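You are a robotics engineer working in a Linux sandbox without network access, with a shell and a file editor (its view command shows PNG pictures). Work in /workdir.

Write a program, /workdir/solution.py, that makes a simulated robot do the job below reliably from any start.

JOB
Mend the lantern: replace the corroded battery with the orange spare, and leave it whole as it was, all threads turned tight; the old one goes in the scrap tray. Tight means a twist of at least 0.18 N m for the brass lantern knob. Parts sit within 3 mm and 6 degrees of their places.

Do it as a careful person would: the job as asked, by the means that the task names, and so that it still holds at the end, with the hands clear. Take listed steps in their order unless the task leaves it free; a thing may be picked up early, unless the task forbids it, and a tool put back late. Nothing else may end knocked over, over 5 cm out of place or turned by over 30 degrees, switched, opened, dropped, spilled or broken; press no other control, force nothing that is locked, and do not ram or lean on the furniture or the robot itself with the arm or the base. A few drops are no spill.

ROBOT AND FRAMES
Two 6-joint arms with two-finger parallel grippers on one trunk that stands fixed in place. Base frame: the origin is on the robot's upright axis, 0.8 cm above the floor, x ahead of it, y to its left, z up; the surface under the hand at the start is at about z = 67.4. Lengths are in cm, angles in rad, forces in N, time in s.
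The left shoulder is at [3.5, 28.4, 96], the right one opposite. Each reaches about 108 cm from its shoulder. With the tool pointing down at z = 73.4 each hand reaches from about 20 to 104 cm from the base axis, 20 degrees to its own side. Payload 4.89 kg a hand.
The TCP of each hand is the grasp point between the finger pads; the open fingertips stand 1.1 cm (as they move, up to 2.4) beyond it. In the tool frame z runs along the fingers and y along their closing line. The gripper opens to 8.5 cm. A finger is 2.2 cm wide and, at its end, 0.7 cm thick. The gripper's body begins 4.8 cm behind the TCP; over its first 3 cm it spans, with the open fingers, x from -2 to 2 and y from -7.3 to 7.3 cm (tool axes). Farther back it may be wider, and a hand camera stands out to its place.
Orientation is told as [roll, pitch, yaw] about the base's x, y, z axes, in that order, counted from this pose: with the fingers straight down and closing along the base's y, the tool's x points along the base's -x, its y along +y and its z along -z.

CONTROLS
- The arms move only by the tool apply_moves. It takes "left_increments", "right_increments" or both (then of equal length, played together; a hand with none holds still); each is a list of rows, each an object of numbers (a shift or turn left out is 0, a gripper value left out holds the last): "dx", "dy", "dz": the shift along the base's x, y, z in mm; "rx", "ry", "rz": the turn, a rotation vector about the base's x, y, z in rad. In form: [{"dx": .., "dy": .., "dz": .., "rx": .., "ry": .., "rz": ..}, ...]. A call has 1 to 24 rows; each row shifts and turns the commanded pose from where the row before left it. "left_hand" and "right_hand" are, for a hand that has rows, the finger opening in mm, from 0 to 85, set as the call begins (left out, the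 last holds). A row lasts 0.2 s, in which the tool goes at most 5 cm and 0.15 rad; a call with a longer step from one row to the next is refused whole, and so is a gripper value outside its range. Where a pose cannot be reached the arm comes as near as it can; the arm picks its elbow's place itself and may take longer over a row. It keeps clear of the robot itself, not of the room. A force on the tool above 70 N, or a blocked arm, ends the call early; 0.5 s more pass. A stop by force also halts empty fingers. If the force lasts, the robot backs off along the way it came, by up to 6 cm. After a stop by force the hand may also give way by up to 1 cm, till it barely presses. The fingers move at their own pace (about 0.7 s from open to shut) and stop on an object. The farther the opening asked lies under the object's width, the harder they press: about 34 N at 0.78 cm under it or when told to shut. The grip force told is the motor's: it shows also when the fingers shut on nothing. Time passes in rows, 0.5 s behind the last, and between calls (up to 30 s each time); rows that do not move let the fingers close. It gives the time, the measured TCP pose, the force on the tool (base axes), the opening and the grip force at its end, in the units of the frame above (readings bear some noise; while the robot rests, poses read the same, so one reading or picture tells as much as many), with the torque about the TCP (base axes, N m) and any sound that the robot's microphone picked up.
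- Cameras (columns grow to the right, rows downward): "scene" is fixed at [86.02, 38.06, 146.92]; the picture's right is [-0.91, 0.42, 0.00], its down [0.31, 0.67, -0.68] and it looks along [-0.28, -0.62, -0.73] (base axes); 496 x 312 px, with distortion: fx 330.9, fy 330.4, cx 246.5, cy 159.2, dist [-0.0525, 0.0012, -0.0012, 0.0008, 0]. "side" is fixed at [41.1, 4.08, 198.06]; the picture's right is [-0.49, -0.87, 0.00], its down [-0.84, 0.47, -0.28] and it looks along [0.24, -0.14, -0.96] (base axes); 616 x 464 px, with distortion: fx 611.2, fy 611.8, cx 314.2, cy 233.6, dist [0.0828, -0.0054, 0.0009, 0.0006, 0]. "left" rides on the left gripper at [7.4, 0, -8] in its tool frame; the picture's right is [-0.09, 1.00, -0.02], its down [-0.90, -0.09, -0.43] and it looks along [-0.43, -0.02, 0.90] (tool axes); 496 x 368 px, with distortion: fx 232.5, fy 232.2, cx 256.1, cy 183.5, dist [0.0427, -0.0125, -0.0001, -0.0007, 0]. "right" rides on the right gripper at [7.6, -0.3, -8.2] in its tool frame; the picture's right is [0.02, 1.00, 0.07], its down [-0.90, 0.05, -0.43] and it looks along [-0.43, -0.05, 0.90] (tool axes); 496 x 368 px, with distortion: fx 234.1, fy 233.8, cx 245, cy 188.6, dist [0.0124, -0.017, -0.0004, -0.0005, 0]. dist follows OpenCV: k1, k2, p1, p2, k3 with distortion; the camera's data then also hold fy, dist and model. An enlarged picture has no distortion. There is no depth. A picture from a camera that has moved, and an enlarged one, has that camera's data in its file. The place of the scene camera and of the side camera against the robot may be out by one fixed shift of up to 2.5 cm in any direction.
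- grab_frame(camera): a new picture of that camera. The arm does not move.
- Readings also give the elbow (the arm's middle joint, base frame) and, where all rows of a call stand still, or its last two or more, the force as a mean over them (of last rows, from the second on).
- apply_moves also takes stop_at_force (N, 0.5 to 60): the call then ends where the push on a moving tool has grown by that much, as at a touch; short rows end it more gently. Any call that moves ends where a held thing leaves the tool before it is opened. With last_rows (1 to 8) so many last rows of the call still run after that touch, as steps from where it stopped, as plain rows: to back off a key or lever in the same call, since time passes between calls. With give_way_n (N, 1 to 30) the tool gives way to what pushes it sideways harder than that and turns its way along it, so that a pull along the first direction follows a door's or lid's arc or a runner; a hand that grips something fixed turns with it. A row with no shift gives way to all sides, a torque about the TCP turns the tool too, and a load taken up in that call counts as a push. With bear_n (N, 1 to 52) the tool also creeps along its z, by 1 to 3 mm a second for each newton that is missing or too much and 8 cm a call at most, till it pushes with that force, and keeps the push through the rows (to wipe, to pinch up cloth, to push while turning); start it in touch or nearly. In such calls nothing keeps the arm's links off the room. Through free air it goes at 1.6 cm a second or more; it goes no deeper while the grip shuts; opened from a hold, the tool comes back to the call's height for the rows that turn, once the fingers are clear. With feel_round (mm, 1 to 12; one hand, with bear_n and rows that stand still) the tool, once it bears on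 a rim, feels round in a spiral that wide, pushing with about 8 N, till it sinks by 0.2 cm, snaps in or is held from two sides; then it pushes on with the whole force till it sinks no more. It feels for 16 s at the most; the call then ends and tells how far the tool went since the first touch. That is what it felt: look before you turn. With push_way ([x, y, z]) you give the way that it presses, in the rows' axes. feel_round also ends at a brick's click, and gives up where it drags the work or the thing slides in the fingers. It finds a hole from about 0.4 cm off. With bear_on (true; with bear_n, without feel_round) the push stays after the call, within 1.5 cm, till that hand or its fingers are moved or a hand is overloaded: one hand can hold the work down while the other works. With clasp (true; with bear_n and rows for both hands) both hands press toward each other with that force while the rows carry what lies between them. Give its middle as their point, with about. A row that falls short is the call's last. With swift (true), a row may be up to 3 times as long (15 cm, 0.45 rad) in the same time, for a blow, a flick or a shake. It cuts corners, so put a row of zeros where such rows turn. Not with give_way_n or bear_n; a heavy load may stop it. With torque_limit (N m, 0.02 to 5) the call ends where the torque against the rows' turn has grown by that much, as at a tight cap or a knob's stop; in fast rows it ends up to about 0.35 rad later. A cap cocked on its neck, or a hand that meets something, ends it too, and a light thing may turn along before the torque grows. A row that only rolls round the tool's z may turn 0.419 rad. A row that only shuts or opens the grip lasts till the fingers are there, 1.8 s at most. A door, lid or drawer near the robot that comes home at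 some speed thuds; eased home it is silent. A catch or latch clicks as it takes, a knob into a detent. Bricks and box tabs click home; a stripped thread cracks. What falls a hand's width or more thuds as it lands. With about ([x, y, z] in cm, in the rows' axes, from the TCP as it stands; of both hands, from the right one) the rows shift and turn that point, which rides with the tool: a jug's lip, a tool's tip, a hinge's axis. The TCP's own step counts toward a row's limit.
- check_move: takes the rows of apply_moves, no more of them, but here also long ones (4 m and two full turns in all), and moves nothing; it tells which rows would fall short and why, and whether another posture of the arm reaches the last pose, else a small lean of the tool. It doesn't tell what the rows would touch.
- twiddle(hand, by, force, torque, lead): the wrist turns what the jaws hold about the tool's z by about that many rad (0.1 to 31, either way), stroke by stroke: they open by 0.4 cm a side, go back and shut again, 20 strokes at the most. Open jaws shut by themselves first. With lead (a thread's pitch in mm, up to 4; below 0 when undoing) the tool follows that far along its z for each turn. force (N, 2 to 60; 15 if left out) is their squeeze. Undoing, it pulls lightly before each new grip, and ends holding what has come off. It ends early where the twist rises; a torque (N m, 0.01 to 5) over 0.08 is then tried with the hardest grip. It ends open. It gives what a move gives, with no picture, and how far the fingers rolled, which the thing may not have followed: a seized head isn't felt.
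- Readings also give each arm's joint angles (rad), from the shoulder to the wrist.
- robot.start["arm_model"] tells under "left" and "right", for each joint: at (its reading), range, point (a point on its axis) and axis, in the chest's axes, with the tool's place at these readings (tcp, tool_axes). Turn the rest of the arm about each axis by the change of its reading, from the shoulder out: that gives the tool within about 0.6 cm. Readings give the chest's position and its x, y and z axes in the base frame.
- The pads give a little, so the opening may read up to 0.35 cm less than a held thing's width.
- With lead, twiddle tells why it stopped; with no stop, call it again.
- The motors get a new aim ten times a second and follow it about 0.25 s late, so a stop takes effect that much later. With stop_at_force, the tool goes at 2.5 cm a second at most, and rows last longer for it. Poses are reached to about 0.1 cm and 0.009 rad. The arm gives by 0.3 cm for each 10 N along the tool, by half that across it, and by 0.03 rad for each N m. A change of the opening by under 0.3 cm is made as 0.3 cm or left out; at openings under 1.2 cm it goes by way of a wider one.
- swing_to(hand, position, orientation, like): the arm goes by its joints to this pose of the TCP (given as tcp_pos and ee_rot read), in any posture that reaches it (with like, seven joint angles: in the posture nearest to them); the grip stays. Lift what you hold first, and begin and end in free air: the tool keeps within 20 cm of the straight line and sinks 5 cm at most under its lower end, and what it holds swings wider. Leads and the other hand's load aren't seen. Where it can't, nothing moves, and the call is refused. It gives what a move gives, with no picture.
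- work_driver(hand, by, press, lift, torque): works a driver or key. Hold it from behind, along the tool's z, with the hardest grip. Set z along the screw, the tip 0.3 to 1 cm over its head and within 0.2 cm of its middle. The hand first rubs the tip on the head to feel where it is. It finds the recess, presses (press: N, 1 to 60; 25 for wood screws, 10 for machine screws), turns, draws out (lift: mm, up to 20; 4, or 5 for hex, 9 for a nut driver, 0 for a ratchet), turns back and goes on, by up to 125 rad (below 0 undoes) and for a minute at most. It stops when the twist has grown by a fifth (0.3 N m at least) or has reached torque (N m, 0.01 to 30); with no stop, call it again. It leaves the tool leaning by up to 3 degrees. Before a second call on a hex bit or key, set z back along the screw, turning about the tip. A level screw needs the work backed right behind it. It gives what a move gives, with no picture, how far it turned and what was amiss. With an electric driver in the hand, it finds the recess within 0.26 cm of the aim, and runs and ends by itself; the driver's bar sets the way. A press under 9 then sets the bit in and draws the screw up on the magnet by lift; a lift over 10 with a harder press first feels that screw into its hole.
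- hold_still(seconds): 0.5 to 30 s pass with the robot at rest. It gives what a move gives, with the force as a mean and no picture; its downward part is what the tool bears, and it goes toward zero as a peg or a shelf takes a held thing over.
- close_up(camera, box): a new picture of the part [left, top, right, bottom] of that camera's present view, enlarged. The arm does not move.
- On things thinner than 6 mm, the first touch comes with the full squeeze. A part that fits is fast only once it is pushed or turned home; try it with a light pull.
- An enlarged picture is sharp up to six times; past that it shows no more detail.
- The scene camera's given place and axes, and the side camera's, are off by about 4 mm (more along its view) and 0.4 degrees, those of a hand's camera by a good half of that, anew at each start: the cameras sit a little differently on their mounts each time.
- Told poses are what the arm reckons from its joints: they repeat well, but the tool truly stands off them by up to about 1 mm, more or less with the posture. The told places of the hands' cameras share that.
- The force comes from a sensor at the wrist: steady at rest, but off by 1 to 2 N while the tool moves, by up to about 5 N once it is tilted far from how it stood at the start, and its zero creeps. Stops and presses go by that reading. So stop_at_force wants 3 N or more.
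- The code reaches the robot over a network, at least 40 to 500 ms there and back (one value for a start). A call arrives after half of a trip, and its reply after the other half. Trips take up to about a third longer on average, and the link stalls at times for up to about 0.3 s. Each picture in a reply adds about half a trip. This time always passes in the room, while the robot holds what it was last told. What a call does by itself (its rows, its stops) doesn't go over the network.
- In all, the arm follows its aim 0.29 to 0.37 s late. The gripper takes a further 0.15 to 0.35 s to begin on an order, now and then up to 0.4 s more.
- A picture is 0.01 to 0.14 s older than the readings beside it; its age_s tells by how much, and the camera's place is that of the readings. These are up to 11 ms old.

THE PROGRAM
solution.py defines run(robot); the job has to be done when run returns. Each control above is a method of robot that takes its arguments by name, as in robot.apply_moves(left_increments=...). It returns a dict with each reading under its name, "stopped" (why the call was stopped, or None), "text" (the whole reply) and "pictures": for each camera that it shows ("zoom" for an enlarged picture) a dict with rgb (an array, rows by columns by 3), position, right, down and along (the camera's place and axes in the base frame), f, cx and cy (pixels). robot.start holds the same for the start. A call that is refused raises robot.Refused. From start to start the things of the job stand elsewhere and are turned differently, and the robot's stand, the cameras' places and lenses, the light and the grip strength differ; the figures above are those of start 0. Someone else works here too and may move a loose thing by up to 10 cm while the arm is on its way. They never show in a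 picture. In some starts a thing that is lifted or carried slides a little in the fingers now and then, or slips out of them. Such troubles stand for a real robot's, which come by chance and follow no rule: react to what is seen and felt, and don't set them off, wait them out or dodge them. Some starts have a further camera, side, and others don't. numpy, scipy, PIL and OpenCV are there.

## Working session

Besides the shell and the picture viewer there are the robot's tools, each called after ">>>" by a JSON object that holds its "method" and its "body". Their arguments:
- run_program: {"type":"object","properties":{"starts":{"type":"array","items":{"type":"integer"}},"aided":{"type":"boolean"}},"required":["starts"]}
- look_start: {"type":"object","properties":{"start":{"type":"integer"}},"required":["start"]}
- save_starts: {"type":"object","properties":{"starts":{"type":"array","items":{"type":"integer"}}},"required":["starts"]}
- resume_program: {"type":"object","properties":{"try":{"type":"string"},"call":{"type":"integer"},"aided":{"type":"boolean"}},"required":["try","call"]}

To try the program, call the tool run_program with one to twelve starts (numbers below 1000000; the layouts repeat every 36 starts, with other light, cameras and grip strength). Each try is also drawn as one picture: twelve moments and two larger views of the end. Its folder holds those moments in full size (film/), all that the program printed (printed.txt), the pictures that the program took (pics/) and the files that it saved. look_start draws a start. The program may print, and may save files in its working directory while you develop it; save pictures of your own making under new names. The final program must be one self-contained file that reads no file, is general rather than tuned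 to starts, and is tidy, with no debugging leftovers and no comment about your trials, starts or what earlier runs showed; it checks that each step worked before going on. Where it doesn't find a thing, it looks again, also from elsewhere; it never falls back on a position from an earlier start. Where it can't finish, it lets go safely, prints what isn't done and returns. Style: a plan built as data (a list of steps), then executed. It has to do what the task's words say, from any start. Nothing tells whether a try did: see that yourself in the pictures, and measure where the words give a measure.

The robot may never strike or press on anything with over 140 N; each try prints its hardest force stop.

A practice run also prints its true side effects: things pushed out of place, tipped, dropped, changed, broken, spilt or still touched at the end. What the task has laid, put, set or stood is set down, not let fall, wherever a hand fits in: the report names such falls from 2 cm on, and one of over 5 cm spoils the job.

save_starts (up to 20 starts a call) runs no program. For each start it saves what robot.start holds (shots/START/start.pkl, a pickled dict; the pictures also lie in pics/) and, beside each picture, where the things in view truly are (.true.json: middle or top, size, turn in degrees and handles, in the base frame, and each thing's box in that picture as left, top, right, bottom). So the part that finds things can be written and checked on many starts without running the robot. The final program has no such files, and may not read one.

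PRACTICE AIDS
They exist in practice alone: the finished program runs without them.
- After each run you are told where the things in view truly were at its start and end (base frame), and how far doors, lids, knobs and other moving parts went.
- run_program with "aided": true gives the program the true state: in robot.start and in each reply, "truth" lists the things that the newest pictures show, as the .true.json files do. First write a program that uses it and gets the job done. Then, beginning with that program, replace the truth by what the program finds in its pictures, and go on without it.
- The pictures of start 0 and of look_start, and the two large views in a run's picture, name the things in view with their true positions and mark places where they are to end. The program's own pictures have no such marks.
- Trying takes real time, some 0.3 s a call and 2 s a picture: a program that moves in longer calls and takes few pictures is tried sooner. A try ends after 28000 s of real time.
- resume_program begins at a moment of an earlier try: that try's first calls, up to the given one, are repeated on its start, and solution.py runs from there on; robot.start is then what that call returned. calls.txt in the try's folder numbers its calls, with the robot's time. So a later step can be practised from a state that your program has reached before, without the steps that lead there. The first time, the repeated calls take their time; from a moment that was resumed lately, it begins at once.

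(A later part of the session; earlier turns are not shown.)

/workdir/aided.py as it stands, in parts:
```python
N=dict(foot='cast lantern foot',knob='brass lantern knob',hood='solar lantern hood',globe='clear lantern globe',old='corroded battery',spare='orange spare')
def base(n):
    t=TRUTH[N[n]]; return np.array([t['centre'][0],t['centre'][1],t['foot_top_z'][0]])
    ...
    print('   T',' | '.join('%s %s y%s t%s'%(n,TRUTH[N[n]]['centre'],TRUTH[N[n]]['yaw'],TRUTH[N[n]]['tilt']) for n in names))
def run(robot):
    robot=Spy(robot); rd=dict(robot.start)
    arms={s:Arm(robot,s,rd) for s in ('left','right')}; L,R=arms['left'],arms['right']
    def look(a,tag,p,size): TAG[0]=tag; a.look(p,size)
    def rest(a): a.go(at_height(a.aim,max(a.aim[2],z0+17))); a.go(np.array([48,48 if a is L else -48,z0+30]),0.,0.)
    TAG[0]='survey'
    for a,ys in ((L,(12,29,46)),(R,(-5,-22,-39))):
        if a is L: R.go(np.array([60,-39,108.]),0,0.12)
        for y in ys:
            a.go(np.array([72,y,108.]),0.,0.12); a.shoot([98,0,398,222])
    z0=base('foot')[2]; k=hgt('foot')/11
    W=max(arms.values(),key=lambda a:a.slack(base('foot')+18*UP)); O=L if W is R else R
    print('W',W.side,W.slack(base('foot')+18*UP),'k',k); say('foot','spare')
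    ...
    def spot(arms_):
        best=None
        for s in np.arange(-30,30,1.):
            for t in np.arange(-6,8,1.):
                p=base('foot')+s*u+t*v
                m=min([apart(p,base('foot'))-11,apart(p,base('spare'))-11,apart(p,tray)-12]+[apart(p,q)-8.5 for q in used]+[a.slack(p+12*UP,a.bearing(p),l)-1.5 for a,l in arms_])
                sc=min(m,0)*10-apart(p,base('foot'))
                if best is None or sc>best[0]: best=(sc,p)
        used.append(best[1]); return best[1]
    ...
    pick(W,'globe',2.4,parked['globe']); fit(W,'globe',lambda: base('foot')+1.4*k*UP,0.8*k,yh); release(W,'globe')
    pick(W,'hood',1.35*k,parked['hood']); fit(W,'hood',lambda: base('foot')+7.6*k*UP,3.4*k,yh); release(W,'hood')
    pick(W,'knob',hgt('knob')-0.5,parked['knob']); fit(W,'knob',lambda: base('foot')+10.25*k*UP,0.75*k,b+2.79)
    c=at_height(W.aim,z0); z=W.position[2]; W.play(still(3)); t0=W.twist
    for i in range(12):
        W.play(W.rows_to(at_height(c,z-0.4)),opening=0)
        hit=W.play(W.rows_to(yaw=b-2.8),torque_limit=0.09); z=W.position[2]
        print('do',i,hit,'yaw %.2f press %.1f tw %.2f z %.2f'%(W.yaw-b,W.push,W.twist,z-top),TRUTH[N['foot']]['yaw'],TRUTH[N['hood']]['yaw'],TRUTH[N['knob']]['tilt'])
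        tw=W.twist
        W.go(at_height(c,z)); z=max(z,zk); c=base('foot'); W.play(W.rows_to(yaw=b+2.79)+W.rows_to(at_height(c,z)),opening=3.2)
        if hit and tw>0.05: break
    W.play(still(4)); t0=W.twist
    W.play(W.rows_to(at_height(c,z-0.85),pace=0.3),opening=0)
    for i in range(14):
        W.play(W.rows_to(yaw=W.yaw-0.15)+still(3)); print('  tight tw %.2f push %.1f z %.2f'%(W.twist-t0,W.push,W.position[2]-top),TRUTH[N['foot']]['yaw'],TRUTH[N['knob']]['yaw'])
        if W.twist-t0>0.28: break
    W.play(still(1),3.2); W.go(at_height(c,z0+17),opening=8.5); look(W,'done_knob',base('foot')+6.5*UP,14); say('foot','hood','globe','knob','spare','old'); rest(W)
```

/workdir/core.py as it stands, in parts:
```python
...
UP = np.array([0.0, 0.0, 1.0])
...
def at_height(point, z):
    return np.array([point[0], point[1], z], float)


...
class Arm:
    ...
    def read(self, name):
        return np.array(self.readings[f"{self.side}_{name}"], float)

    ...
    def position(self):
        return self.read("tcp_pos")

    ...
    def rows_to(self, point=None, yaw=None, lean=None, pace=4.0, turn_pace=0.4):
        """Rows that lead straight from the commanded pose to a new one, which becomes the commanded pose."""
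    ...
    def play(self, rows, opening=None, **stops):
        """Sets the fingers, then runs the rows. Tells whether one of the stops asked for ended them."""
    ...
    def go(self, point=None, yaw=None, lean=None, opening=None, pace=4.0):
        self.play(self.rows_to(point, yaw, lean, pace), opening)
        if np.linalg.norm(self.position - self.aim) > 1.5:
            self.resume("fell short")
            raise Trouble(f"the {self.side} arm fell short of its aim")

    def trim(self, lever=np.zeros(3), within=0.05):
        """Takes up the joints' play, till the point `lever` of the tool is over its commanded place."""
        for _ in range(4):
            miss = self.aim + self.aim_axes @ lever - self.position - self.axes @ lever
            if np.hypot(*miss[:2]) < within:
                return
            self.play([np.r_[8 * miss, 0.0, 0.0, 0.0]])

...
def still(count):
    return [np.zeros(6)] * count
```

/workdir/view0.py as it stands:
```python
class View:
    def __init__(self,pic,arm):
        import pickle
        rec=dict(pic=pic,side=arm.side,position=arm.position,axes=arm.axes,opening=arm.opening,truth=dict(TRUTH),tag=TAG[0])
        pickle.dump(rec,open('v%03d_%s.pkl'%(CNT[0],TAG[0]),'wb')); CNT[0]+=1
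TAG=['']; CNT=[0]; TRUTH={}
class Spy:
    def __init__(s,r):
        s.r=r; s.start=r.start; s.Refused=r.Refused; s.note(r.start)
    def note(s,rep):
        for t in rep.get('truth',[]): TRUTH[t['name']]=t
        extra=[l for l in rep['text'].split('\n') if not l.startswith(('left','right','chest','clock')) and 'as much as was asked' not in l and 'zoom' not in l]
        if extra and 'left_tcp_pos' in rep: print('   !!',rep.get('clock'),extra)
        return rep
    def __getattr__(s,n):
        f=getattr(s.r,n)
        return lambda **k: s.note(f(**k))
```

>>> {"method": "run_program", "body": {"starts": [1,2], "aided": true}}

```text
start 1: the program ran to its end; ended at 508 s after 266 calls; force stops 0; side effects: none; picture: runs/009_start1/film.png
truly, at the start (base frame, cm): cast lantern foot middle [78.2, -23.3, 73.6], turned -148.0 degrees; clear lantern globe middle [78.2, -23.3, 72.9], turned -148.0 degrees; solar lantern hood middle [78.2, -23.3, 76.7], turned -148.0 degrees; orange spare middle [80.6, 2.9, 71.8], turned -107.0 degrees; brass lantern knob middle [78.2, -23.3, 78.7], turned -100.0 degrees; corroded battery middle [79.2, -22.6, 73.2], turned -148.0 degrees; scrap top [74.8, -46.3, 68.6], turned -104.0 degrees; spare cell holder middle [79.3, 5.4, 69.5], turned -92.0 degrees; scrap tray middle [74.8, -46.3, 69.3], turned -104.0 degrees
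truly, at the end (base frame, cm): cast lantern foot middle [78.3, -23.3, 73.6], turned -132.0 degrees; clear lantern globe middle [78.2, -23.3, 72.9], turned -133.0 degrees; solar lantern hood middle [78.2, -23.3, 76.6], turned -131.0 degrees; orange spare middle [79.1, -22.3, 73.2], turned 133.0 degrees; brass lantern knob middle [78.3, -23.3, 78.6], turned 96.0 degrees; corroded battery middle [75.4, -46.7, 69.3], turned -124.0 degrees; scrap top [74.8, -46.3, 68.6], turned -104.0 degrees; scrap tray middle [74.8, -46.3, 69.3], turned -104.0 degrees
truly, parts that move: tachometer button slides from 0 (shut) to 2 (open) mm: -0 at the start, -0 to -0 on the way, -0 at the end; copper pickup ring turns from -20 (shut) to 20 (open) degrees: 0.5 at the start, 0.5 to 0.5 on the way, 0.5 at the end; tester jaw slides from 9 (shut) to 0 (open) mm: 0 at the start, 0 to 0 on the way, 0 at the end; light meter power button slides from 0 (shut) to 2 (open) mm: -0 at the start, -0 to -0 on the way, -0 at the end; flashlight button slides from 0 (shut) to 2 (open) mm: -0 at the start, -0 to -0 on the way, -0 at the end
.06  0.08  3.03] tilt 0 w 5.12 t 301.8
  fit globe True -0.01
   T globe [78.1, -23.3, 72.9] y-148.0 t0 | foot [78.1, -23.3, 73.6] y-148.0 t0
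  hand hood a [0.   0.   1.84] tilt 0 w 5.35 t 328.0
  hand hood b [-0.11  0.06  1.81] tilt 0 w 5.35 t 331.3
  fit hood True -0.01
   T hood [78.2, -23.3, 76.7] y-148.0 t0 | foot [78.1, -23.3, 73.6] y-148.0 t0
  hand knob a [ 0.03 -0.01  2.08] tilt 0 w 2.2 t 356.6
  hand knob b [-0.11 -0.02  2.04] tilt 0 w 2.2 t 360.3
  hand knob c [-0.03 -0.05  2.08] tilt 0 w 2.2 t 362.8
  fit knob True 0.01
do 0 False yaw -2.80 press 6.5 tw 0.04 z 3.39 -148.0 -148.0 0
do 1 False yaw -2.80 press 6.4 tw 0.03 z 3.34 -148.0 -148.0 0
do 2 False yaw -2.80 press 6.7 tw 0.03 z 3.29 -148.0 -148.0 0
do 3 False yaw -2.80 press 6.6 tw 0.04 z 3.18 -148.0 -148.0 0
do 4 False yaw -2.80 press 6.2 tw 0.03 z 3.11 -148.0 -148.0 0
do 5 False yaw -2.80 press 6.3 tw 0.03 z 3.03 -148.0 -148.0 0
   !! 448.6 ['stopped in row 7 (right hand): the torque grew by the amount asked; the commanded pose is now the measured one']
do 6 True yaw 0.76 press 0.9 tw -0.11 z 3.00 -147.0 -147.0 0
   !! 455.7 ['stopped in row 2 (right hand): the torque grew by the amount asked; the commanded pose is now the measured one']
do 7 True yaw 2.74 press 0.3 tw -0.08 z 3.00 -146.0 -146.0 0
   !! 462.0 ['stopped in row 2 (right hand): the torque grew by the amount asked; the commanded pose is now the measured one']
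do 8 True yaw 2.76 press -0.3 tw -0.07 z 3.00 -145.0 -144.0 0
   !! 468.5 ['stopped in row 2 (right hand): the torque grew by the amount asked; the commanded pose is now the measured one']
do 9 True yaw 2.78 press 0.5 tw -0.01 z 3.00 -138.0 -138.0 0
   !! 475.0 ['stopped in row 2 (right hand): the torque grew by the amount asked; the commanded pose is now the measured one']
do 10 True yaw 2.77 press 0.5 tw -0.09 z 2.99 -130.0 -129.0 0
   !! 481.2 ['stopped in row 2 (right hand): the torque grew by the amount asked; the commanded pose is now the measured one']
do 11 True yaw 2.78 press 0.0 tw -0.11 z 2.98 -128.0 -126.0 0
  tight tw 0.18 push 18.6 z 2.99 -128.0 130.0
  tight tw 0.20 push 15.3 z 2.99 -129.0 121.0
  tight tw 0.22 push 15.8 z 2.99 -129.0 112.0
  tight tw 0.27 push 15.4 z 2.99 -130.0 104.0
  tight tw 0.30 push 15.9 z 2.98 -132.0 96.0
   T foot [78.3, -23.3, 73.6] y-132.0 t0 | hood [78.2, -23.3, 76.6] y-131.0 t0 | globe [78.2, -23.3, 72.9] y-133.0 t0 | knob [78.3, -23.3, 78.6] y96.0 t0 | spare [79.1, -22.3, 73.2] y133.0 t0 | old [75.4, -46.7, 69.3] y-124.0 t90

start 2: the program ran to its end; ended at 477 s after 287 calls; force stops 0; side effects: none; picture: runs/009_start2/film.png
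truly, at the start (base frame, cm): cast lantern foot middle [81.4, 5.7, 75.9], turned -87.0 degrees; clear lantern globe middle [81.4, 5.7, 75.2], turned -87.0 degrees; solar lantern hood middle [81.4, 5.7, 78.9], turned -87.0 degrees; orange spare middle [87.8, 23.3, 74.1], turned -80.0 degrees; brass lantern knob middle [81.4, 5.7, 80.8], turned -87.0 degrees; corroded battery middle [81.4, 7.0, 75.5], turned -87.0 degrees; scrap top [88.9, -26.4, 71.1], turned -97.0 degrees; scrap tray middle [88.9, -26.4, 71.8], turned -97.0 degrees; battery tester middle [103.5, -32.5, 72.0], turned -81.0 degrees; tester jaw middle [105.3, -34.9, 72.9], slid to 0.0 (shut 0.8, open 0.0)
truly, at the end (base frame, cm): cast lantern foot middle [81.9, 6.4, 75.9], turned -158.0 degrees; clear lantern globe middle [81.9, 6.4, 75.2], turned -155.0 degrees; solar lantern hood middle [81.9, 6.3, 78.9], turned -155.0 degrees; orange spare middle [83.1, 6.8, 75.5], turned 127.0 degrees; brass lantern knob middle [81.9, 6.4, 80.8], turned -17.0 degrees; corroded battery middle [89.5, -26.7, 71.7], turned 72.0 degrees; scrap top [88.9, -26.4, 71.1], turned -97.0 degrees
truly, parts that move: tester jaw slides from 8 (shut) to 0 (open) mm: 0 at the start, 0 to 0 on the way, 0 at the end; light meter power button slides from 0 (shut) to 2 (open) mm: -0 at the start, -0 to -0 on the way, -0 at the end; tachometer button slides from 0 (shut) to 2 (open) mm: -0 at the start, -0 to -0 on the way, -0 at the end; copper pickup ring turns from -20 (shut) to 20 (open) degrees: 0.7 at the start, 0.7 to 0.7 on the way, 0.7 at the end
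 5.21 t 301.4
  hand globe c [-0.04  0.03  2.94] tilt 0 w 5.21 t 303.2
  fit globe True -0.02
   T globe [81.5, 5.8, 75.2] y-88.0 t0 | foot [81.5, 5.8, 75.9] y-88.0 t0
  hand hood a [0.07 0.07 1.86] tilt 0 w 5.35 t 323.2
  hand hood b [-0.03  0.04  1.81] tilt 0 w 5.35 t 326.6
  fit hood True 0.00
   T hood [81.5, 5.9, 78.9] y-88.0 t0 | foot [81.5, 5.8, 75.9] y-88.0 t0
  hand knob a [-0.01 -0.1   2.01] tilt 0 w 2.21 t 346.2
  hand knob b [ 0.   -0.07  1.95] tilt 0 w 2.21 t 349.1
  hand knob c [-0.03 -0.05  2.  ] tilt 0 w 2.21 t 350.5
  fit knob True 0.06
do 0 False yaw -2.80 press 6.0 tw 0.04 z 3.30 -88.0 -87.0 0
do 1 False yaw -2.80 press 5.7 tw 0.03 z 3.22 -88.0 -87.0 0
do 2 False yaw -2.80 press 6.2 tw 0.04 z 3.10 -88.0 -87.0 0
do 3 False yaw -2.80 press 6.1 tw 0.02 z 2.96 -88.0 -87.0 0
do 4 False yaw -2.80 press 5.8 tw 0.04 z 2.87 -89.0 -88.0 0
do 5 False yaw -2.80 press 7.9 tw 0.03 z 2.79 -88.0 -87.0 0
   !! 425.0 ['stopped in row 5 (left hand): the torque grew by the amount asked; the commanded pose is now the measured one']
do 6 True yaw 1.17 press 0.3 tw -0.09 z 2.88 -88.0 -87.0 0
   !! 431.0 ['stopped in row 2 (left hand): the torque grew by the amount asked; the commanded pose is now the measured one']
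do 7 True yaw 2.73 press 2.5 tw -0.13 z 2.89 -76.0 -75.0 0
   !! 436.3 ['stopped in row 2 (left hand): the torque grew by the amount asked; the commanded pose is now the measured one']
do 8 True yaw 2.74 press 2.0 tw 0.01 z 2.91 -78.0 -77.0 0
   !! 441.6 ['stopped in row 2 (left hand): the torque grew by the amount asked; the commanded pose is now the measured one']
do 9 True yaw 2.75 press 1.4 tw 0.06 z 2.91 -81.0 -78.0 0
  tight tw 0.16 push 13.5 z 2.87 -80.0 90.0
  tight tw 0.15 push 14.9 z 2.88 -83.0 84.0
  tight tw 0.15 push 13.9 z 2.85 -86.0 77.0
  tight tw 0.16 push 13.9 z 2.85 -87.0 69.0
  tight tw 0.19 push 14.7 z 2.85 -88.0 60.0
  tight tw 0.21 push 14.2 z 2.84 -95.0 52.0
  tight tw 0.23 push 14.3 z 2.83 -102.0 43.0
  tight tw 0.21 push 14.2 z 2.83 -110.0 35.0
  tight tw 0.13 push 14.2 z 2.83 -118.0 26.0
  tight tw 0.20 push 14.1 z 2.83 -126.0 17.0
  tight tw 0.20 push 14.6 z 2.83 -134.0 9.0
  tight tw 0.19 push 13.7 z 2.82 -142.0 0.0
  tight tw 0.19 push 13.5 z 2.82 -150.0 -8.0
  tight tw 0.22 push 13.4 z 2.82 -158.0 -17.0
   T foot [81.9, 6.4, 75.9] y-158.0 t0 | hood [81.9, 6.3, 78.9] y-155.0 t0 | globe [81.9, 6.4, 75.2] y-155.0 t0 | knob [81.9, 6.4, 80.8] y-17.0 t0 | spare [83.1, 6.8, 75.5] y127.0 t0 | old [89.5, -26.7, 71.7] y72.0 t90
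```

```bash
cd /workdir
grep -vE "^(do |  tight|   !! 4[2-9])" runs/009_start2/printed.txt | cut -c1-150 | head -48; grep -E "^(undo|hood top)" runs/009_start1/printed.txt
```

```text
W left 7.152669850225976 k 0.9454545454545454
   T foot [81.4, 5.7, 75.9] y-87.0 t0 | spare [87.8, 23.3, 74.1] y-80.0 t0
hood top 79.95840486136072 [77.9, 79.9]
undo 0 press 13.7 tw -0.02 z 2.95 pull -5.7 dz 0.00 -89.0 -88.0
undo 1 press 6.7 tw 0.00 z 3.00 pull -6.1 dz 0.00 -88.0 -88.0
undo 2 press 6.9 tw -0.03 z 3.15 pull -5.4 dz 0.00 -88.0 -88.0
undo 3 press 7.3 tw -0.01 z 3.20 pull -5.4 dz 0.00 -88.0 -88.0
undo 4 press 7.0 tw -0.02 z 3.28 pull -5.9 dz 0.00 -88.0 -88.0
undo 5 press 6.8 tw -0.02 z 3.39 pull -5.5 dz 0.00 -88.0 -88.0
undo 6 press 4.6 tw 0.00 z 3.40 pull -1.6 dz 0.17 -88.0 -88.0
undo 7 press 4.5 tw 0.01 z 3.50 pull -1.6 dz 0.22 -88.0 -88.0
   T foot [81.5, 5.8, 75.9] y-88.0 t0 | knob [81.5, 5.7, 81.8] y-43.0 t0
  hand knob a [ 0.03 -0.01  2.16] tilt 0 w 2.21 t 132.9
  hand knob b [-0.02 -0.08  2.19] tilt 0 w 2.21 t 133.9
  hand knob c [ 0.02 -0.02  2.19] tilt 0 w 2.21 t 135.9
  set knob True 0.04
   T knob [81.9, -5.2, 71.6] y-55.0 t0 | foot [81.5, 5.8, 75.9] y-88.0 t0
  hand hood a [-0.05  0.    1.8 ] tilt 0 w 5.4 t 155.7
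  hand hood b [-0.11  0.02  1.79] tilt 0 w 5.4 t 157.3
  hand hood c [-0.01 -0.    1.83] tilt 0 w 5.4 t 159.9
  set hood True -0.01
   T hood [76.3, 15.7, 71.7] y-130.0 t0 | foot [81.5, 5.8, 75.9] y-88.0 t0
  hand globe a [0.04 0.08 3.03] tilt 0 w 5.21 t 178.7
  hand globe b [ 0.02 -0.    2.97] tilt 0 w 5.21 t 181.3
  hand globe c [0.01 0.   3.05] tilt 0 w 5.21 t 183.6
  set globe True 0.01
   T globe [75.8, -11.2, 73.9] y-89.0 t0 | foot [81.5, 5.8, 75.9] y-88.0 t0
relay old
  hand old a [0.03 0.06 2.46] tilt 0 w 1.27 t 201.4
  hand old b [0.02 0.   2.42] tilt 0 w 1.27 t 204.0
  hand old c [-0.06 -0.02  2.49] tilt 0 w 1.27 t 208.5
  set old True 0.01
   T old [75.7, -1.3, 73.0] y37.0 t0 | foot [81.5, 5.8, 75.9] y-88.0 t0
  hand old a [ 0.   -0.    2.49] tilt 0 w 1.27 t 233.9
  hand old b [-0.06 -0.05  2.53] tilt 0 w 1.27 t 236.3
tray slack 21.05844835463835 2.8265152581250867
  tray True [-0.0169541  -0.00276004 -0.03153803]
   T old [89.5, -26.7, 71.7] y72.0 t90
  hand spare a [-0.03  0.02  2.47] tilt 0 w 1.27 t 272.9
  hand spare b [0.04 0.   2.48] tilt 0 w 1.27 t 277.1
  hand spare c [0.01 0.06 2.46] tilt 0 w 1.27 t 278.8
  fit spare True 0.02
   T spare [81.5, 7.1, 75.5] y-164.0 t0 | foot [81.5, 5.8, 75.9] y-88.0 t0
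  hand globe a [0.   0.02 3.  ] tilt 0 w 5.21 t 298.4
  hand globe b [0.   0.03 2.99] tilt 0 w 5.21 t 301.4
  hand globe c [-0.04  0.03  2.94] tilt 0 w 5.21 t 303.2
  fit globe True -0.02
   T globe [81.5, 5.8, 75.2] y-88.0 t0 | foot [81.5, 5.8, 75.9] y-88.0 t0
hood top 77.70840486136072 [75.6, 77.7]
undo 0 press 13.9 tw -0.04 z 2.94 pull -8.2 dz 0.00 -148.0 -148.0
undo 1 press 8.3 tw -0.04 z 3.04 pull -5.5 dz 0.00 -148.0 -148.0
undo 2 press 8.3 tw -0.03 z 3.14 pull -5.5 dz 0.00 -148.0 -148.0
undo 3 press 8.2 tw -0.03 z 3.21 pull -5.3 dz 0.00 -148.0 -148.0
undo 4 press 7.8 tw -0.03 z 3.27 pull -5.4 dz 0.01 -148.0 -148.0
undo 5 press 5.5 tw -0.01 z 3.35 pull -1.0 dz 0.22 -148.0 -148.0
```

View /workdir/runs/009_start2/film.png

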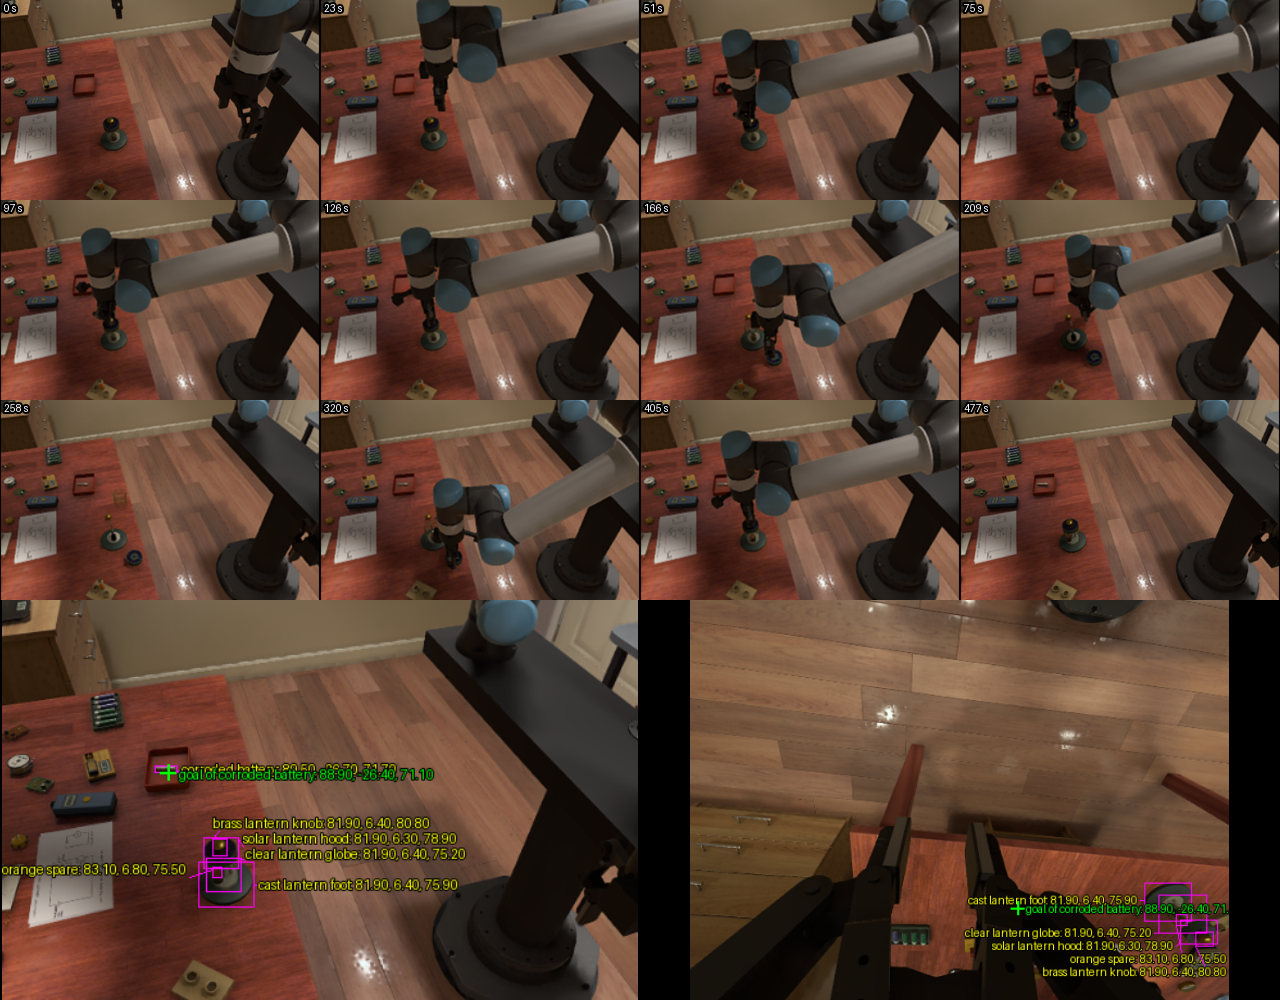

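```bash
cd /workdir && python3 - <<'E'
s=open('aided.py').read()
s=s.replace("np.arange(-6,8,1.)","np.arange(-2,9,1.)")
a=s.index("        tw=W.twist\n"); b=s.index("    W.play(still(1),3.2); W.go(at_height(c,z0+17)")
s=s[:a]+'''        W.go(at_height(c,z)); z=max(z,zk); c=base('foot'); W.play(W.rows_to(yaw=b+2.79)+W.rows_to(at_height(c,z)),opening=3.2)
        if hit: break
    W.trim(); W.play(still(4)); t0=W.twist; f0=W.push
    W.play(W.rows_to(at_height(c,z-0.85),pace=0.3)+still(2),opening=0)
    for i in range(14):
        dz=np.clip((27-(W.push-f0))*0.045,-0.2,0.6)
        W.play(W.rows_to(W.aim-dz*UP,pace=0.3)+W.rows_to(yaw=W.yaw-0.15)+still(3)); print('  tight tw %.2f push %.1f z %.2f aim %.2f'%(W.twist-t0,W.push,W.position[2]-top,W.aim[2]-top),W.read('ft_force')[:2],TRUTH[N['foot']]['yaw'],TRUTH[N['knob']]['yaw'])
        if W.twist-t0>0.29: break
    W.play(W.rows_to(at_height(c,W.position[2]),pace=0.3))
'''+s[b:]
s=s.replace("def run(robot):","def run(robot):\n    import traceback\n    try: run2(robot)\n    except Exception: builtins.print(traceback.format_exc()[-500:])\ndef run2(robot):")
open('aided.py','w').write(s)
open('view0.py','a').write('''import builtins
def print(*a,**k):
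    with open('log.txt','a') as f: builtins.print(*a,**k,file=f)
''')
E
cat core.py view0.py aided.py > solution.py
```

```text
(no output)
```

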